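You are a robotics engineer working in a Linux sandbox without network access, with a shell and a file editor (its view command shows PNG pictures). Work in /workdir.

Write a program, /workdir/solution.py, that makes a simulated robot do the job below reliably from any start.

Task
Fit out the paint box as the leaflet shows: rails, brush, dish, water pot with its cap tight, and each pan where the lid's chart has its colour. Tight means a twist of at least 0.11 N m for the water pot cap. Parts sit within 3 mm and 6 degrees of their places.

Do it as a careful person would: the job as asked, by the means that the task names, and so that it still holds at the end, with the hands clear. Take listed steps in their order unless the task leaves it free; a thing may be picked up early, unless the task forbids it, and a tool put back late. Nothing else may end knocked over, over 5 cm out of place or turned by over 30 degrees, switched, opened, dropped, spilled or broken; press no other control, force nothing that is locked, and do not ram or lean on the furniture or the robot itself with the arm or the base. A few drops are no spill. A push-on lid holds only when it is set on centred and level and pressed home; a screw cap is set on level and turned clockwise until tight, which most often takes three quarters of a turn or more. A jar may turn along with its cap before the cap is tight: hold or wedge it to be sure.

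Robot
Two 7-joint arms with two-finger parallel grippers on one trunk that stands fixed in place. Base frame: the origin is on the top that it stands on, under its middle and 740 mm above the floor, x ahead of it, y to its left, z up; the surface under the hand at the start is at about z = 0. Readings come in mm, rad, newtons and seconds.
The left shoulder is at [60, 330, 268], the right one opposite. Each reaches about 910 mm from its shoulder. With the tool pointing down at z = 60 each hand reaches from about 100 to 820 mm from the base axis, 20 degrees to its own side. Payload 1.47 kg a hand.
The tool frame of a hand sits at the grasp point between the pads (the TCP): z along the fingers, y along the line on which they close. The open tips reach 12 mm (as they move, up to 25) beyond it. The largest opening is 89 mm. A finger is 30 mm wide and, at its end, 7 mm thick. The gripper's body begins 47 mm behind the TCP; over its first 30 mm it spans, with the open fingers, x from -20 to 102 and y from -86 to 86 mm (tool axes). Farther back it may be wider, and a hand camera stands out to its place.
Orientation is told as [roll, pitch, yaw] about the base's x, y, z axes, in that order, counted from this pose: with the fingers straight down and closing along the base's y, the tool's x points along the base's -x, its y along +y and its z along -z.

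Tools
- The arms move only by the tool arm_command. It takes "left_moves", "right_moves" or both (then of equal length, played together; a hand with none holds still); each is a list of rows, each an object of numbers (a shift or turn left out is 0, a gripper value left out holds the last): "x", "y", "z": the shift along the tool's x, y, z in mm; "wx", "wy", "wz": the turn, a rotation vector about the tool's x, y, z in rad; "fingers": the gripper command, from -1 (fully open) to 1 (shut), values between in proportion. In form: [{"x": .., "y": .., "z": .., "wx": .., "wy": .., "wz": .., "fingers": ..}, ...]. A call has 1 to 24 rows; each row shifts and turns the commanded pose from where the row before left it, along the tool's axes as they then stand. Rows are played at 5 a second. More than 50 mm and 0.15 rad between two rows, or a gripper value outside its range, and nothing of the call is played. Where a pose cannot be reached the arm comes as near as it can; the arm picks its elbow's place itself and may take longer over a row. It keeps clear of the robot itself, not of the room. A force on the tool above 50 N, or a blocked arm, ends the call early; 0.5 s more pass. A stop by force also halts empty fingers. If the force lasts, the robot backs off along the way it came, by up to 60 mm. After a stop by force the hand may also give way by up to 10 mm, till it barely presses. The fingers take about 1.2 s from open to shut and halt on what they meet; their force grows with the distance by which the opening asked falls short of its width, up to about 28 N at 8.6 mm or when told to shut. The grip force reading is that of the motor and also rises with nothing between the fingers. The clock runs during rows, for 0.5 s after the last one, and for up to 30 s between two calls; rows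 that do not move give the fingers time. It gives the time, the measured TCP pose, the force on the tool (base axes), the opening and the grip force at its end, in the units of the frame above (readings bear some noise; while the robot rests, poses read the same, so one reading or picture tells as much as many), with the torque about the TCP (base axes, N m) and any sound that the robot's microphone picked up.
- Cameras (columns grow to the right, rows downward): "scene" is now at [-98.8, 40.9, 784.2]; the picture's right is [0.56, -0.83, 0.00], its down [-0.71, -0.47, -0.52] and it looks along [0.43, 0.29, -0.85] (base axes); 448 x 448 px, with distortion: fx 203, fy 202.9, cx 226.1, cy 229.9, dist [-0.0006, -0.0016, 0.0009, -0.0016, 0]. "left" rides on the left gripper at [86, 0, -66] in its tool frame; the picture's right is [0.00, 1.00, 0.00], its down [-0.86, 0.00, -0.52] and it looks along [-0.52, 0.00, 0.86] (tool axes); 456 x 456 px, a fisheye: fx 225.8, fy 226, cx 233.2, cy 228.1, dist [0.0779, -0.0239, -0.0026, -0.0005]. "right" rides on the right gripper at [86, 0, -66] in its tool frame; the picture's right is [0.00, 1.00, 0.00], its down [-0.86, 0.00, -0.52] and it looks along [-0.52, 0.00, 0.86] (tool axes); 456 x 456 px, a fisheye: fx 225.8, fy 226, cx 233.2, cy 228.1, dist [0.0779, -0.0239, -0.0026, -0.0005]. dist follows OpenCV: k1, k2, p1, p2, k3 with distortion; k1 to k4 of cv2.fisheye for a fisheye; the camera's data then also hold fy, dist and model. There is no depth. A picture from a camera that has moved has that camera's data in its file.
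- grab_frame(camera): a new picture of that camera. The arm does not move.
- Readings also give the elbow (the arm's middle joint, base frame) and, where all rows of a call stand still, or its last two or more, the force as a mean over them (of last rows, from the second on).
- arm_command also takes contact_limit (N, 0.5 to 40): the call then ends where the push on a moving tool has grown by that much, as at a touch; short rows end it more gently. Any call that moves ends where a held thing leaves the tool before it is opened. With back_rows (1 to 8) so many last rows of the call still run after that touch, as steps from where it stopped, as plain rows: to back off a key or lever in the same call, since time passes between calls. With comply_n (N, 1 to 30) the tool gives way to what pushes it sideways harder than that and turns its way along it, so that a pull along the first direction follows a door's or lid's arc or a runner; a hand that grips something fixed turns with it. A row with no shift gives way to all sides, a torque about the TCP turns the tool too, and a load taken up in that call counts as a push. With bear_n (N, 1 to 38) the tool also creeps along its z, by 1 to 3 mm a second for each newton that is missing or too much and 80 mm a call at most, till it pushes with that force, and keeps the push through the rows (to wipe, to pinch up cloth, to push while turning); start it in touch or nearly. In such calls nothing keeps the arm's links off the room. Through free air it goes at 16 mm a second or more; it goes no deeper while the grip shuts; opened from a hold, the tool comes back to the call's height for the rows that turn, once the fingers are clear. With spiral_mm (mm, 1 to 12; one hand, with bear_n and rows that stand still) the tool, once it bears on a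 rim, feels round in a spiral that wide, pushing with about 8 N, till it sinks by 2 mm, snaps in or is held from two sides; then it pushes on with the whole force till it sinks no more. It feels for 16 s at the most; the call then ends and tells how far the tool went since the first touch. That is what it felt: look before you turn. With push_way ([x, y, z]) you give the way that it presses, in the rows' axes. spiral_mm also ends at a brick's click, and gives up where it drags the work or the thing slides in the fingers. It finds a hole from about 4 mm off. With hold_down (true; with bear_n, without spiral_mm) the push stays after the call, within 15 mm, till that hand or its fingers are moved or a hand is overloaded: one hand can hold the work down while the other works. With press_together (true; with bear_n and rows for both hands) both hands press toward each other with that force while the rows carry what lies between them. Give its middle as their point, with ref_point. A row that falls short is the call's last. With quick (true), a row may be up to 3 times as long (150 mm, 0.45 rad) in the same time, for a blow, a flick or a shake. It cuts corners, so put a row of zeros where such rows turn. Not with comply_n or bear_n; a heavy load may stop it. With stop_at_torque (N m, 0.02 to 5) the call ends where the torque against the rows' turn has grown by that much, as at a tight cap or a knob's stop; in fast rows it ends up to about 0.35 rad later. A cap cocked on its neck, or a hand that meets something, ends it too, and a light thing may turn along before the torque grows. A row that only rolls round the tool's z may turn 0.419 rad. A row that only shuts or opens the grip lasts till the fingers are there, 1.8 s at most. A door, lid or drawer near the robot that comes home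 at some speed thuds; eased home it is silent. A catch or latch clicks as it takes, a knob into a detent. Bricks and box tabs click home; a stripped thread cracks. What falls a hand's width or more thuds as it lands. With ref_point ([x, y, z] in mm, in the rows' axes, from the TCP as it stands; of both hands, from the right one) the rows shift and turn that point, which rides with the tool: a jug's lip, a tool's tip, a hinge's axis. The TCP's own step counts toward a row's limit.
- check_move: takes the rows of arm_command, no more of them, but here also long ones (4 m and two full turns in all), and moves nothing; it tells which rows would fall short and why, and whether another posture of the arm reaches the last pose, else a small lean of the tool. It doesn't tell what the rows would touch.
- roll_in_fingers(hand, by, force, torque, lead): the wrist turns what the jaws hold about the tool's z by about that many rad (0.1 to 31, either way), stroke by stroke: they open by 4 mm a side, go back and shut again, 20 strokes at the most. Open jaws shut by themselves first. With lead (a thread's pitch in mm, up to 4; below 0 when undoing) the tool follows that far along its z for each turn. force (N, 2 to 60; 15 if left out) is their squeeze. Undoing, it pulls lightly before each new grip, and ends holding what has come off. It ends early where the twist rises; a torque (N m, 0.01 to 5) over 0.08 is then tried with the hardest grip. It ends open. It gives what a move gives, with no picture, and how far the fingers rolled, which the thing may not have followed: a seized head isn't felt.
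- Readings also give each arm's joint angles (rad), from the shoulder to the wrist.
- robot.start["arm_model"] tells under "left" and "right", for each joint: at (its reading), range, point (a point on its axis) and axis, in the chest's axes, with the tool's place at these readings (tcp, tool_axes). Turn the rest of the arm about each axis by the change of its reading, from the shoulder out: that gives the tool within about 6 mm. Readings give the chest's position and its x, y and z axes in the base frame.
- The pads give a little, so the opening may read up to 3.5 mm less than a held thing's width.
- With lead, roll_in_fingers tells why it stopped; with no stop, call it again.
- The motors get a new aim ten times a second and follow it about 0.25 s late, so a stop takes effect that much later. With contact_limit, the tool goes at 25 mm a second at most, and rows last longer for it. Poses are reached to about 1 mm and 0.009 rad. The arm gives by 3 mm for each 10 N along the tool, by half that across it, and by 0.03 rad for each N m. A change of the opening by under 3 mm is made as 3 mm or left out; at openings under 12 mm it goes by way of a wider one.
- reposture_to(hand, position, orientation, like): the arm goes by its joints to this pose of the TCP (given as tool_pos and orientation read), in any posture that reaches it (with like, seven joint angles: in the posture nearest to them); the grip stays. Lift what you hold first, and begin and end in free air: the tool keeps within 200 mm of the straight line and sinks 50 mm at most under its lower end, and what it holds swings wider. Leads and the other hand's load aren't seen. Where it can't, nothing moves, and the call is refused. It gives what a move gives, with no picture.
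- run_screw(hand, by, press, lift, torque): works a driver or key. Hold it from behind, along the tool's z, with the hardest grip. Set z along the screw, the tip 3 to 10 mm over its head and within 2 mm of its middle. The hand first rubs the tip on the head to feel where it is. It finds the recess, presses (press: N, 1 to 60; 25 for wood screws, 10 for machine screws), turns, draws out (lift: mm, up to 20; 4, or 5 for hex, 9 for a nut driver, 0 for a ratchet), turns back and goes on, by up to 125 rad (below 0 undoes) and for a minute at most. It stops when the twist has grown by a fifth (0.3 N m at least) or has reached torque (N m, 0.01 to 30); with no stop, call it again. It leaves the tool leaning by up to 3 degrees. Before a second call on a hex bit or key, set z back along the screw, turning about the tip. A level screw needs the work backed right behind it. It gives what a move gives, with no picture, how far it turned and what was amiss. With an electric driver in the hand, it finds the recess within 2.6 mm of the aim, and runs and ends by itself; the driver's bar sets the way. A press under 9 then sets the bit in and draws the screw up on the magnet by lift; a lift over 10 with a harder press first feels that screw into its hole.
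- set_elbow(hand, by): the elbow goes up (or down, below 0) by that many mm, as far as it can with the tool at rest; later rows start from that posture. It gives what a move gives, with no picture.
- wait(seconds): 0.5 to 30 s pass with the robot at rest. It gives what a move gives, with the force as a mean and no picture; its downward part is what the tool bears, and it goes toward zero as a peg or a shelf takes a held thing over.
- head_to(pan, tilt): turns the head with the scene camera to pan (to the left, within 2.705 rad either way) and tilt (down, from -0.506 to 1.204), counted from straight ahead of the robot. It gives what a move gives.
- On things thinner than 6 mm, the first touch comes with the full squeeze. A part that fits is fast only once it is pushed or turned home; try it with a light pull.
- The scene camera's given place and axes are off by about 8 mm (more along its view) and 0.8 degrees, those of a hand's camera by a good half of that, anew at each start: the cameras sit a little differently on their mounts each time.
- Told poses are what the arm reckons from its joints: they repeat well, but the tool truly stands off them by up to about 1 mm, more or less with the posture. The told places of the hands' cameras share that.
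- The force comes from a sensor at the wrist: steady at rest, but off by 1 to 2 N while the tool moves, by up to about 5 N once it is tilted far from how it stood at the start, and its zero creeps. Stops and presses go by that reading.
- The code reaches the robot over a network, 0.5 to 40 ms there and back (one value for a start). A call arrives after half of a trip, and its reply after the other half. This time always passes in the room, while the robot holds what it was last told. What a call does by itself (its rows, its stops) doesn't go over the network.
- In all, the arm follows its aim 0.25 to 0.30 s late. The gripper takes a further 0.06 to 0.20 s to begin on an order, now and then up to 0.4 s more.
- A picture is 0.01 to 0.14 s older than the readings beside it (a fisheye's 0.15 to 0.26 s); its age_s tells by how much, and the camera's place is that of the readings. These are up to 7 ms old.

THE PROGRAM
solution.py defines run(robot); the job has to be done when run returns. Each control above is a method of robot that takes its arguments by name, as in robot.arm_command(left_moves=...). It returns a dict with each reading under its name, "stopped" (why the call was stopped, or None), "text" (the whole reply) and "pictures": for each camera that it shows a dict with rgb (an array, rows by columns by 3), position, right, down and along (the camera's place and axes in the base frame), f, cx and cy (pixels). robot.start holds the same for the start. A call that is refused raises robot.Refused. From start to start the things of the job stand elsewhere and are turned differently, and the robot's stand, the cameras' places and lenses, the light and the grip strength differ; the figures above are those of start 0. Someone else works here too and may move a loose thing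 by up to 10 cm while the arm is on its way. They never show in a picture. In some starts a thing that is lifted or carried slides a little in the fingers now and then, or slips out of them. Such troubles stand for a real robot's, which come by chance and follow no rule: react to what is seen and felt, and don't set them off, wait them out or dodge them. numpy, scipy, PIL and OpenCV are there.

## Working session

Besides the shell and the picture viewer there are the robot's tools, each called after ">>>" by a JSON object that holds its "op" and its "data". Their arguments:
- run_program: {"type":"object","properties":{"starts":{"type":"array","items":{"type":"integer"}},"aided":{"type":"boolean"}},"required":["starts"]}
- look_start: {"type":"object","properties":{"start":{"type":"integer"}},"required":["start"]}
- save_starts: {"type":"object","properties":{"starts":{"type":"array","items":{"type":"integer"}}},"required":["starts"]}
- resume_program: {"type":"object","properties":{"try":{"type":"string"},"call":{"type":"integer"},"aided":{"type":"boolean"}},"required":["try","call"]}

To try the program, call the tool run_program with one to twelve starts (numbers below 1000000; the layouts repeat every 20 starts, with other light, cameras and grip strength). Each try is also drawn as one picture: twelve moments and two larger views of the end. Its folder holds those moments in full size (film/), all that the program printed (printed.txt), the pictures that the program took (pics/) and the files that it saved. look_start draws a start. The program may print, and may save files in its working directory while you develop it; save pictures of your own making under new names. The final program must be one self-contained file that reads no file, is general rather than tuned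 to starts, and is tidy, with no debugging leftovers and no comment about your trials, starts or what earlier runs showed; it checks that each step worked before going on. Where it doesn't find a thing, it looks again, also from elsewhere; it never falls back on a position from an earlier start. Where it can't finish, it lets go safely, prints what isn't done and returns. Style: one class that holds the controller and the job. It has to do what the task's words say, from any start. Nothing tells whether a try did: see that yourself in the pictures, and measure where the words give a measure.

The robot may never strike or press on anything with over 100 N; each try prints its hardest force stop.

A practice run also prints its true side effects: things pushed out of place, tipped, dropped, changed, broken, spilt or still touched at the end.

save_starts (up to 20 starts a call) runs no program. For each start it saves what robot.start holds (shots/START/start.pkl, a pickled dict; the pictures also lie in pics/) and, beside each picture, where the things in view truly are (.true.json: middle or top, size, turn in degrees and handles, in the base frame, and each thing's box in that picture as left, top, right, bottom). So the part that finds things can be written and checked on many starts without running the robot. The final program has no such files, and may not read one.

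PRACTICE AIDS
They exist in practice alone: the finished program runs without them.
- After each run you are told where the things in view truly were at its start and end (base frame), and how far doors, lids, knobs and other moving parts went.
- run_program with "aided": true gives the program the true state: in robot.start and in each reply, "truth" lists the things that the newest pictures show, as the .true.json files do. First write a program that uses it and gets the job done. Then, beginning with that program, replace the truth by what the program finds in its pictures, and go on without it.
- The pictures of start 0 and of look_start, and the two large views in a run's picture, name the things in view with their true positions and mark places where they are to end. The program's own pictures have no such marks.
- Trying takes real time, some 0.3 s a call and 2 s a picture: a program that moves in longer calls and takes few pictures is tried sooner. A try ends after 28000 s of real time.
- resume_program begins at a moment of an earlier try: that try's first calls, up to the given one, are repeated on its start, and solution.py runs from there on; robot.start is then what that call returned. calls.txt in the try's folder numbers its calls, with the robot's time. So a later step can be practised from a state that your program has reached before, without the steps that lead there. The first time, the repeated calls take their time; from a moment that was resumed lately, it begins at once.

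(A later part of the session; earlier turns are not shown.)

```bash
cd /workdir; ls; ls dev runs; cat dev/mk.sh; cat dev/p1_head.py dev/p2_move.py
```

```text
__pycache__
dev
pics
runs
shots
solution.py
start0
dev:
__pycache__
aided1.py
aided2.py
base.py
cal0.py
cal1.py
cal2.py
dims.py
geo.py
kin.py
mk.sh
off.py
p1_head.py
p2_move.py
p3_see.py
p4_job.py
pr.sh
wrap.py

runs:
002_start1
003_start0
004_start0
005_start0
006_start0
007_start0
008_start17
009_start17
010_start17
011_start0
011_start17
012_start0
013_start0
014_start0
015_start21
015_start22
#!/bin/bash
cd /workdir/dev; cat p[0-9]_*.py wrap.py $@ > ../solution.py; python3 -m py_compile ../solution.py
"""Fit out a watercolour box with the left arm, guided by its hand camera and its wrist sensor.

Lengths are in mm, angles in rad, poses are 4 x 4 matrices. A part's frame lies in the middle of its
underside. The box's frame lies in the middle of the tray, level with the floors of its pockets; x runs
along the rails, away from the pot, and y points away from the lid. A seated part's axes are the box's.
"""
import math
from types import SimpleNamespace

import cv2
import numpy as np
from scipy.ndimage import gaussian_filter1d
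from scipy.spatial.transform import Rotation

QUARTER = math.pi / 2
STEP, RISE, FALL, LINE = range(4)  # edges: any change of colour, lighter outside, darker outside, white line


def frame(x=0.0, y=0.0, z=0.0, yaw=0.0):
    return shift([x, y, z, 0, 0, yaw])


def shift(values):
    """The pose given by a translation and a rotation vector."""
    pose = np.eye(4)
    pose[:3, :3] = Rotation.from_rotvec(values[3:6]).as_matrix()
    pose[:3, 3] = values[:3]
    return pose


def between(first, second):
    """Translation and rotation vector from one pose to another, in the axes of the first."""
    step = np.linalg.inv(first) @ second
    return np.r_[step[:3, 3], Rotation.from_matrix(step[:3, :3]).as_rotvec()]


def carried(pose, points):
    return points @ pose[:3, :3].T + pose[:3, 3]


def heading(pose):
    """The yaw of a part or of the hand, taken from its y axis."""
    return math.atan2(-pose[0, 1], pose[1, 1])


def wrapped(angle, period=2 * math.pi):
    return (angle + period / 2) % period - period / 2


def rectangle(length, width, z, edge, side=0, at=(0, 0), trim=3.0, spacing=3.0):
    """Outline samples, a row each: point, outward normal, kind of edge, and the side it shows from
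    (1 from outside only, -1 from inside only, 0 from anywhere)."""
    rows = []
    for sign in (-1, 1):
        for y in np.linspace(trim - width / 2, width / 2 - trim, round(width / spacing)):
            rows.append([at[0] + sign * length / 2, at[1] + y, z, sign, 0, 0, edge, side])
        for x in np.linspace(trim - length / 2, length / 2 - trim, round(length / spacing)):
            rows.append([at[0] + x, at[1] + sign * width / 2, z, 0, sign, 0, edge, side])
    return np.array(rows, float)


def circle(radius, z, edge, side=0):
    turns = np.linspace(0, 2 * math.pi, 36, endpoint=False)
    return np.array([[radius * c, radius * s, z, c, s, 0, edge, side] for c, s in zip(np.cos(turns), np.sin(turns))])


def brush_outline():
    stations, radii = [-65, -55, -48, -44.5, -33, 20, 40, 60, 65], [0.3, 3.6, 4.3, 4.3, 5.4, 5.4, 5.1, 3.7, 2.8]
    rows = []
    for x in np.arange(-62, 63, 3.0):
        before, radius, after = np.interp([x - 0.5, x, x + 0.5], stations, radii)
        norm = math.hypot(before - after, 1)
        rows += [[x, s * radius, 5.5, (before - after) / norm, s / norm, 0, STEP, 0] for s in (-1, 1)]
    for x, radius in ((-19.5, 5.4), (-44.3, 4.2)):  # the two ends of the ferrule
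        rows += [[x, radius * math.sin(a), 5.5 + radius * math.cos(a), 1, 0, 0, STEP, 0]
                 for a in np.linspace(-0.6, 0.6, 9)]
    return np.array(rows)


def placed(outline, pose):
    return np.c_[carried(pose, outline[:, :3]), outline[:, 3:6] @ pose[:3, :3].T, outline[:, 6:]]


# The kit. size: extent; face: height of the outline that shows best; turns: quarter turns after which it looks
# the same again (0: round); grip: height of the TCP over its underside; depth: how far it sinks into its seat;
# patch: where its colour shows (x from, x to, half width).
SLOTS = [-54.0, -27.0, 0.0, 27.0, 54.0]
RAIL = SimpleNamespace(
    size=(139, 36, 14), face=14.3, turns=2, grip=33.0, depth=6, patch=(-66, 66, 15),
    outline=np.vstack([rectangle(138.6, 35.9, 14.3, STEP), rectangle(138.4, 35.4, 0, STEP, 1)]
                      + [rectangle(20, 31, 14.3, STEP, at=(x, 0)) for x in SLOTS]))
BRUSH = SimpleNamespace(
    size=(130, 11, 11), face=5.5, turns=4, grip=26.5, depth=6, patch=(-17, 60, 3.5), outline=brush_outline())
PAN = SimpleNamespace(
    size=(19, 30, 12), face=11.5, turns=2, grip=32.3, depth=4, patch=(-6.5, 6.5, 12),
    outline=np.vstack([rectangle(18.5, 29.4, 11.5, LINE, spacing=2), rectangle(17.6, 28.6, 2.4, STEP, 1, trim=4)]))
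DISH = SimpleNamespace(
    size=(50, 40, 15), face=15, turns=2, grip=31.5, depth=6, patch=(-22, 22, 17),
    outline=np.vstack([rectangle(49.4, 39.4, 15, STEP, trim=7), rectangle(44.8, 34.8, 15, STEP, trim=7),
                       rectangle(46.7, 36.7, 0.9, STEP, 1, trim=7)]))
POT = SimpleNamespace(
    size=(40, 40, 29), face=19, turns=1, grip=34.0, depth=6, patch=(-18, 18, 18),
    outline=np.vstack([rectangle(39.8, 39.8, 19, STEP, trim=5), rectangle(39.3, 39.3, 1.7, STEP, 1, trim=5),
                       circle(10.5, 29, RISE)]))
CAP = SimpleNamespace(
    size=(30, 30, 10), face=10, turns=0, grip=28.0, depth=3, patch=(-10, 10, 10),
    outline=np.vstack([circle(14.7, 10, STEP), circle(14.7, 0.7, STEP, 1)]))

RAIL_SEATS = [(33.5, -30.0), (33.5, 30.0)]  # back, front
POT_SEAT, DISH_SEAT, BRUSH_SEAT = (-74.0, -29.0), (-74.0, 29.0), (33.5, 0.0, 14.5)
SLOT_FLOOR, TRAY_TOP, CHART_TOP, BOARD_TOP = 10.0, 6.0, 6.7, -4.0
SWATCHES = [[(33.5 + x, y) for x in SLOTS] for y in (-160.9, -111.7)]  # rows as RAIL_SEATS
CHART = SimpleNamespace(
    face=CHART_TOP, turns=4, patch=None,
    outline=np.vstack([rectangle(21.5, 32.4, CHART_TOP, RISE, at=at, spacing=6) for row in SWATCHES for at in row]))
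BOX_EXTENT = np.array([[-111.0, -208.0], [111.0, 68.0]])  # with the open lid
WHITE, GREY, HANDLE_RED, POT_BLUE = (0.95, 0.95, 0.95), (0.75, 0.75, 0.77), (0.65, 0.2, 0.17), (0.3, 0.5, 0.7)
CAP_LOOSE, CAP_TIGHT, THREAD_LEAD, CAP_TWIST = 26.0, 21.0, 3.0, 0.2

# The robot.
HAND_DOWN = np.diag([-1.0, 1.0, -1.0, 1.0])
FULL_OPENING, FINGER_REACH = 88.8, 25.2
CAMERA_DOUBT = np.array([4, 4, 4, 0.01, 0.01, 0.01, 0.01, 3, 3, 0.005])  # mount; focal length, centre, distortion
ARM_DOUBT = np.array([0.4, 0.4, 0.4, 0.0015, 0.0015, 0.0015])
# Only with its wrist folded over does the arm reach close to its own foot. These postures lead there.
FOLDING = [[0.9, -0.1, -1.1, 1.9, -0.1, 1.25, 1.5], [2.3, 0.6, -2.6, 2.3, 0.3, 1.3, 1.0],
           [2.3, 0.85, -2.6, 2.75, -1.2, 0.2, 0.8]]
FOLDED_HIGH, FOLDED_LOW = [1.54, 0.6, -2.28, 2.28, -2.68, -1.3, 0.78], [1.45, 0.52, -1.87, 2.58, -2.47, -0.86, 0.71]
SHOULDER = np.array([60.0, 330.0])
SWING_RADIUS = 215.0  # the hand passes the arm's foot no nearer than this
TRAVEL = 72.0  # height of the TCP over the box's frame at which hand and load clear the kit


class PaintBoxJob:
    """The arm's controller, its eyes and the steps of the job."""

    def __init__(self, robot):
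        self.robot = robot
        self.reading = robot.start
        self.camera_fix = np.zeros(10)
        self.white = np.full(3, 210.0)
        self.ground = None
        self.box = None
        self.parts = []

    # ---------------------------------------------------------------- moving

    def pose_of(self, arm):
        """The TCP's frame with z up and the camera on its -x side."""
        pose = frame(*self.reading[arm + '_tool_pos'])
        pose[:3, :3] = Rotation.from_euler('xyz', self.reading[arm + '_orientation']).as_matrix()
        return pose

    @property
    def hand(self):
        return self.pose_of('left')

    @property
    def opening(self):
        return self.reading['left_opening']

    @staticmethod
    def rows(start, poses, pace, turn_pace=0.14):
        rows = []
        for goal in poses:
            way, turn = goal[:3, 3] - start[:3, 3], between(start, goal)[3:]
            count = max(1, math.ceil(np.linalg.norm(way) / pace), math.ceil(np.linalg.norm(turn) / turn_pace))
            for _ in range(count):
                after = frame(*way / count) @ start @ shift(np.r_[0, 0, 0, turn / count])
                step = between(start @ HAND_DOWN, after @ HAND_DOWN)
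                rows.append(dict(zip(('x', 'y', 'z', 'wx', 'wy', 'wz'), step.tolist())))
                start = after
        return rows

    def play(self, rows, arm='left', **options):
        """Play rows; False if something stopped them."""
        for first in range(0, len(rows), 24):
            self.reading = self.robot.arm_command(**{arm + '_moves': rows[first:first + 24]}, **options)
            if self.reading['stopped']:
                return False
        return True

    def move(self, *poses, pace=45.0, opening=None, rest=0, **options):
        rows = self.rows(self.hand, poses, pace) + [{}] * rest
        if opening is not None:
            rows[0] = dict(rows[0], fingers=1 - 2 * min(opening / FULL_OPENING, 1))
        return self.play(rows, **options)

    def set_fingers(self, opening):
        self.move(opening=opening, rest=1)

    def bear(self, force):
        self.move(rest=2, bear_n=force)

    def level(self, pose, height=TRAVEL):
        """The upright pose over a pose, at a height over the box's frame."""
        return frame(*pose[:2, 3], self.box[2, 3] + height, heading(pose))

    def lift(self):
        """Go straight up to where the hand can travel."""
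        rise = self.box[2, 3] + TRAVEL - self.hand[2, 3]
        if rise > 3:
            self.move(frame(z=min(rise, 8)) @ self.hand, self.level(self.hand), pace=15, rest=1)

    @staticmethod
    def wound(pose):
        """The hand's yaw, counted so that it stays within the range of the wrist."""
        middle = math.atan2(*(pose[:2, 3] - SHOULDER)[::-1]) + 0.9
        return middle + wrapped(heading(pose) - middle)

    def route(self, start, goal):
        """Poses on the way to a goal, bowed out round the arm's own foot."""
        ends = np.array([start[:3, 3], goal[:3, 3]]) - [*SHOULDER, 0]
        radii = np.linalg.norm(ends[:, :2], axis=1)
        yaw, turn = self.wound(start), self.wound(goal) - self.wound(start)
        distance = np.linalg.norm(ends[1] - ends[0])
        length = 0.7 * np.linalg.norm((ends[1] - ends[0])[:2]) + 100 * abs(turn)
        poses = []
        for share in np.linspace(0, 1, 1 + math.ceil(max(distance / 34, abs(turn) / 0.135)))[1:-1]:
            spot = ends[0] + share * (ends[1] - ends[0])
            least = min(SWING_RADIUS, radii[0] + share * length, radii[1] + (1 - share) * length)
            spot[:2] *= max(1, least / np.linalg.norm(spot[:2]))
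            poses.append(frame(*spot + [*SHOULDER, 0], yaw + share * turn))
        return poses + [goal]

    def travel(self, goal, opening=None):
        """Go to a pose over the kit and come to rest there; False if the hand did not get there."""
        self.move(*self.route(self.hand, goal), opening=opening, rest=2)
        error = between(self.hand, goal)
        return np.linalg.norm(error[:3]) < 5 and np.linalg.norm(error[3:]) < 0.05

    def reaches(self, goal):
        """Whether the arm can get down to a pose from where it is, with some room to spare."""
        over = self.level(goal)
        inward = (SHOULDER - goal[:2, 3]) / np.linalg.norm(SHOULDER - goal[:2, 3])
        poses = self.route(self.hand, over)[::4] + [over, goal, frame(*6 * inward) @ goal]
        return 'every row is in reach' in self.robot.check_move(left_moves=self.rows(self.hand, poses, 500, 1.5))['text']

    def take_posture(self, pose, joints):
        angles = Rotation.from_matrix(pose[:3, :3]).as_euler('xyz')
        self.reading = self.robot.reposture_to(hand='left', position=pose[:3, 3].tolist(),
                                               orientation=angles.tolist(), like=list(joints))

    def hand_at(self, joints):
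        """Where the left hand stands at these joint angles."""
        model, pose = self.robot.start['arm_model']['left'], frame(*self.robot.start['chest position'])
        for axis, point, zero, angle in zip(model['axis'], np.array(model['point']), model['at'], joints):
            pose = pose @ shift(np.r_[point, np.multiply(axis, angle - zero)]) @ frame(*-point)
        tool = frame(*model['tcp'])
        tool[:3, :3] = np.transpose(model['tool_axes'])
        return pose @ tool @ HAND_DOWN

    def get_ready(self):
        """Take the right arm out of the way and fold the left wrist over, high above the table."""
        self.play(self.rows(self.pose_of('right'), [frame(400, -250, 320)], 45), arm='right')
        self.travel(frame(330, 450, 330, -0.52), FULL_OPENING)
        for joints in FOLDING:
            self.take_posture(self.hand_at(joints), joints)
        self.take_posture(frame(290, 400, 260, 1.75), FOLDED_HIGH)

    def centre_arm(self):
        """Come back in front of the shoulder and undo the drift of the elbow."""
        middle = frame(*SHOULDER + [240, 0], self.box[2, 3] + 97, QUARTER)
        self.lift()
        self.move(*self.route(self.hand, middle))
        if np.abs(np.subtract(self.reading['left_joint angles'], FOLDED_LOW)).max() > 0.15:
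            try:
                self.take_posture(middle, FOLDED_LOW)
            except self.robot.Refused:
                self.move(frame(z=120) @ middle)
                self.take_posture(frame(z=120) @ middle, FOLDED_HIGH)

    def look(self):
        picture = self.robot.grab_frame(camera='left')['pictures']['left']
        camera = frame(*picture['position'])
        camera[:3, :3] = np.column_stack([picture['right'], picture['down'], picture['along']])
        return SimpleNamespace(
            image=np.asarray(picture['rgb'], np.float32), camera=camera, tool=self.hand @ HAND_DOWN,
            opening=self.opening, dist=picture['dist'], centre=np.array([picture['cx'], picture['cy']]),
            focal=np.array([picture['f'], picture['fy']]))

    def look_from(self, *stands):
        """Pictures from hand poses given in the box's frame."""
        views = []
        for stand in stands:
            self.travel(self.box @ frame(*stand), FULL_OPENING)
            views.append(self.look())
        return views
```

```bash
cd /workdir; cat dev/p3_see.py
```

```text
    # ---------------------------------------------------------------- seeing

    def project(self, view, points, fix=None):
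        """Pixels of points in the base frame, through the fisheye with the corrections found for it."""
        fix = self.camera_fix if fix is None else fix
        local = carried(np.linalg.inv(view.camera @ shift(fix)), points)
        radius = np.hypot(local[..., 0], local[..., 1]) + 1e-9
        angle = np.minimum(np.arctan2(radius, local[..., 2]), 1.4)
        k1, k2, k3, k4 = view.dist
        scale = angle * np.polyval([k4, k3, k2, k1 + fix[9], 1], angle ** 2) * (1 + fix[6]) / radius
        return view.centre + fix[7:9] + view.focal * local[..., :2] * scale[..., None]

    def in_sight(self, view, points, pixels):
        """Which points lie within the picture and are not hidden by the hand."""
        size = view.image.shape[0]
        seen = (np.linalg.norm(pixels - view.centre, axis=-1) < 0.53 * size)
        seen &= (pixels.min(-1) > 4) & (pixels.max(-1) < size - 5)
        to_tool = np.linalg.inv(view.tool)
        eye = (to_tool @ view.camera @ shift(self.camera_fix))[:3, 3]
        rays = carried(to_tool, points) - eye
        for finger_x in (16, 0, -16):
            share = (finger_x - eye[0]) / np.minimum(rays[..., 0], -1e-6)
            beside = np.abs(eye[1] + share * rays[..., 1]) - view.opening / 2
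            above = FINGER_REACH + 1 - eye[2] - share * rays[..., 2]
            seen &= ~((share < 1) & ((above > 55) | (above > 0) & (beside > -1) & (beside < 12 + above)))
        return seen

    @staticmethod
    def sample(view, pixels):
        pixels = pixels.astype(np.float32)
        return cv2.remap(view.image, pixels[..., 0], pixels[..., 1], cv2.INTER_LINEAR, borderMode=cv2.BORDER_REPLICATE)

    def trace(self, view, outline, pose):
        """The visible samples of an outline: their pixels, normals in the picture, and how they move with the pose."""
        points, normals = np.split(placed(outline, pose)[:, :6], 2, axis=1)
        sight = view.camera[:3, 3] - points
        sight /= np.linalg.norm(sight, axis=1, keepdims=True)
        pixels = self.project(view, points)
        keep = self.in_sight(view, points, pixels) & (sight[:, 2] > 0.45)
        keep &= (outline[:, 7] == 0) | (outline[:, 7] * (sight * normals).sum(1) > 0.2)
        points, normals, pixels, outline = points[keep], normals[keep], pixels[keep], outline[keep]
        along = self.project(view, points + 0.1 * np.cross(pose[:3, 2], normals)) - pixels
        across = along[:, ::-1] * [-1, 1] / np.linalg.norm(along, axis=1, keepdims=True)
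        moved = [self.project(view, carried(pose @ shift(step), outline[:, :3])) for step in 1e-4 * np.eye(6)]
        rates = ((np.array(moved) - pixels) * across).sum(2).T / 1e-4
        return SimpleNamespace(keep=keep, pixels=pixels, across=across, rates=rates, edges=outline[:, 6].astype(int))

    def responses(self, view, trace, reach):
        """How strongly each sample's kind of edge shows along its normal, in quarter pixels up to reach."""
        steps = np.arange(-4 * reach - 12, 4 * reach + 13) / 4
        if not len(trace.pixels):
            return np.zeros((0, len(steps) - 24))
        colours = self.sample(view, trace.pixels[:, None] + steps[:, None] * trace.across[:, None])
        colours /= colours.mean((1, 2), keepdims=True) + 25
        slope = 4 * gaussian_filter1d(colours, 3, axis=1, order=1)
        ridge = -40 * gaussian_filter1d(colours.min(2), 4.5, axis=1, order=2)
        kinds = np.array([np.sqrt((slope ** 2).mean(2)), slope.mean(2), -slope.mean(2), ridge])
        return np.maximum(kinds[trace.edges, np.arange(len(colours)), 12:-12], 0)

    def misses(self, view, trace, reach=2):
        """Pixels from each sample to the edge next to it; NaN where there is none."""
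        strength = self.responses(view, trace, reach)
        before, middle, after = strength[:, :-2], strength[:, 1:-1], strength[:, 2:]
        offsets = np.arange(1 - 4 * reach, 4 * reach) / 4 + (after - before) / (2 * middle - before - after + 1e-9) / 8
        merit = np.where((middle > before) & (middle >= after) & (middle > 0.025), middle / (1 + offsets ** 2), 0)
        best = np.arange(len(merit)), merit.argmax(1)
        return np.where(merit[best] > 0, offsets[best], np.nan)

    def align(self, views, outline, pose, spread):
        """The pose within the spread (six half ranges in the pose's axes) whose outline lies best on edges."""
        traces = [self.trace(view, outline, pose) for view in views]
        rates = np.vstack([trace.rates for trace in traces])
        if len(rates) < 12:
            return pose
        reach = math.ceil((np.abs(rates) @ spread).max()) + 1
        strength = np.vstack([self.responses(view, trace, reach) for view, trace in zip(views, traces)])
        strength = strength / (strength + 0.08)
        counts = np.ceil(np.sqrt((rates ** 2).mean(0)) * spread / 0.5).astype(int)
        axes = [np.linspace(-half, half, 2 * count + 1) for half, count in zip(spread, counts)]
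        trials = np.stack(np.meshgrid(*axes), -1).reshape(-1, 6)
        scores = sum(row[np.rint(4 * (trials @ rate + reach)).astype(int)] for row, rate in zip(strength, rates))
        return pose @ shift(trials[scores.argmax()])

    def fit(self, views, outline, pose, spread, slack=(0, 0, 0, 0, 0, 0)):
        """Align an outline and refine its pose; slack frees further axes a little in the refinement alone.
        Returns the pose and the share of the outline that lies on edges."""
        start = pose = self.align(views, outline, pose, np.array(spread, float))
        stiffness = np.diag(1 / (np.maximum(spread, slack) + 1e-6) ** 2)
        for _ in range(4):
            traces = [self.trace(view, outline, pose) for view in views]
            rates = np.vstack([trace.rates for trace in traces])
            if len(rates) < 12:
                return pose, 0.0
            misses = np.concatenate([self.misses(view, trace) for view, trace in zip(views, traces)])
            found = np.isfinite(misses)
            rates, misses = rates[found], misses[found]
            weighted = rates.T / (0.5 + 2 * misses ** 2)
            step = np.linalg.solve(weighted @ rates + stiffness, weighted @ misses + stiffness @ between(pose, start))
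            pose = pose @ shift(step)
        return pose, float((np.abs(misses - rates @ step) < 0.8).sum() / len(found))

    def tint(self, colours):
        """Colours with the light's strength taken out."""
        colours = np.asarray(colours) + 0.02
        return colours / np.linalg.norm(colours, axis=-1, keepdims=True)

    def colour_at(self, views, pose, patch):
        """The median colour of a level patch (x from, x to, half width), white balanced; None if out of sight."""
        x, y = np.meshgrid(np.linspace(patch[0], patch[1], 9), np.linspace(-patch[2], patch[2], 9))
        points = carried(pose, np.dstack([x, y, 0 * x]))
        colours = []
        for view in views:
            pixels = self.project(view, points)
            colours += list(self.sample(view, pixels)[self.in_sight(view, points, pixels)])
        return np.median(colours, axis=0) / self.white if len(colours) > 20 else None

    def plan(self, views, z, low, high):
        """The pictures laid flat on a level plane, a pixel to the mm: the run of their edges and their tints."""
        x, y = np.meshgrid(np.arange(low[0], high[0]), np.arange(low[1], high[1]))
        points = np.dstack([x, y, np.full_like(x, z)])
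        runs, layers, total = 0, [], 1e-6
        for view in views:
            pixels = self.project(view, points)
            image = self.sample(view, pixels)
            sight = view.camera[:3, 3] - points
            steep = sight[..., 2] / np.linalg.norm(sight, axis=2)
            weight = self.in_sight(view, points, pixels) * np.maximum(steep - 0.45, 0) ** 3
            smooth = cv2.GaussianBlur(np.log(image + 25), (0, 0), 0.6)
            gx, gy = (cv2.Sobel(smooth, -1, *order, scale=1 / 8) for order in ((1, 0), (0, 1)))
            tensor = np.dstack([(gx * gx - gy * gy).mean(2), (2 * gx * gy).mean(2), (gx * gx + gy * gy).mean(2)])
            tensor = cv2.GaussianBlur(tensor, (0, 0), 0.8)
            runs = runs + weight[..., None] * tensor[..., :2] / (tensor[..., 2:] + 0.04 * np.sqrt(tensor[..., 2:]) + 1e-4)
            layers.append((weight, self.tint(image / self.white).astype(np.float32)))
            total = total + weight
        return SimpleNamespace(z=z, low=np.array(low), runs=(runs / total[..., None]).astype(np.float32),
                               layers=[((weight / total).astype(np.float32), tints) for weight, tints in layers])

    def candidates(self, plan, shape, colour, count):
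        """The poses in a plan that are most like an upright shape of that colour, best first."""
        outline = shape.outline[(shape.outline[:, 7] == 0) & (np.abs(shape.outline[:, 2] - shape.face) < 1)]
        middle = frame(*-outline[:, :3].mean(0))
        outline = placed(outline, middle)
        half = math.ceil(np.linalg.norm(outline[:, :2], axis=1).max()) + 1
        if colour is not None:
            like = sum(weight * np.exp((tints @ self.tint(colour).astype(np.float32) - 1) / 0.02)
                       for weight, tints in plan.layers)
        yaws = np.arange(0, shape.turns * QUARTER + 1e-6, min(4 / half, 0.2))
        y, x = np.mgrid[-half:half + 1, -half:half + 1]
        scores = []
        for yaw in yaws:
            turned = placed(outline, frame(half, half, 0, yaw))
            doubled = (turned[:, 3] + 1j * turned[:, 4]) ** 2 / len(turned)
            kernel = np.zeros(x.shape, complex)
            np.add.at(kernel, tuple(np.rint(turned[:, 1::-1]).astype(int).T), doubled)
            score = cv2.filter2D(plan.runs[..., 0], -1, kernel.real) + cv2.filter2D(plan.runs[..., 1], -1, kernel.imag)
            if colour is not None:
                local = (x + 1j * y) * np.exp(-1j * yaw)
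                inside = (local.real > shape.patch[0]) & (local.real < shape.patch[1]) & (abs(local.imag) < shape.patch[2])
                score *= cv2.filter2D(like, -1, inside / inside.sum())
            scores.append(score)
        best, turn = np.max(scores, axis=0), np.argmax(scores, axis=0)
        found = []
        for _ in range(count):
            _, score, _, spot = cv2.minMaxLoc(best)
            found.append((score, frame(*(plan.low + spot), plan.z, yaws[turn[spot[::-1]]]) @ middle))
            cv2.circle(best, spot, 15, -1, -1)
        return found

    def box_outline(self):
        """The chart's swatches and the far walls of the empty pockets."""
        pieces = [CHART.outline]
        for part in self.parts:
            if part.seat[2, 3] == 0 and not part.seated:
                length, width = np.add(part.shape.size[:2], 1)
                pieces += [rectangle(length, width, z, edge, -1, part.seat[:2, 3], spacing=5)
                           for z, edge in ((TRAY_TOP, RISE), (0, FALL))]
        return np.vstack(pieces)

    def calibrate(self, views):
        """Find the camera's true mount and lens, and the box's pose, from several views of the chart."""
        sightings = []
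        for view in views:
            pose, support = self.fit([view], CHART.outline, self.box, (9, 9, 0, 0, 0, 0), (9, 9, 9, 0.03, 0.03, 0.03))
            trace = self.trace(view, CHART.outline, pose)
            misses = self.misses(view, trace)
            good = np.abs(misses) < 1.2
            if support > 0.6 and good.sum() > 40:
                sightings.append((view, CHART.outline[trace.keep][good, :3], trace.across[good],
                                  (trace.pixels + misses[:, None] * trace.across)[good]))

        def errors(sighting, values):
            view, points, across, pixels = sighting
            return ((self.project(view, carried(self.box @ frame(*values[10:12], 0, values[12]), points), values[:10])
                     - pixels) * across).sum(1)

        doubt = np.r_[CAMERA_DOUBT, 50, 50, 1, np.tile(ARM_DOUBT, len(sightings))]
        values = np.r_[self.camera_fix, np.zeros(len(doubt) - 10)]
        for _ in range(6):
            normal, pull = np.diag(doubt ** -2), values / doubt ** 2
            for index, sighting in enumerate(sightings):
                own = 13 + 6 * index + np.arange(6)  # each view's share of the arm's own error
                local = values[:13] + np.r_[values[own], np.zeros(7)]
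                error = errors(sighting, local)
                rates = np.zeros((len(error), len(values)))
                rates[:, :13] = np.transpose([errors(sighting, local + step) - error for step in 1e-5 * np.eye(13)]) / 1e-5
                rates[:, own] = rates[:, :6]
                weighted = rates.T / (0.1 + error ** 2)
                normal, pull = normal + weighted @ rates, pull + weighted @ error
            values -= np.linalg.solve(normal, pull)
        self.camera_fix, self.box = values[:10], self.box @ frame(*values[10:12], 0, values[12])
        return len(sightings)
```

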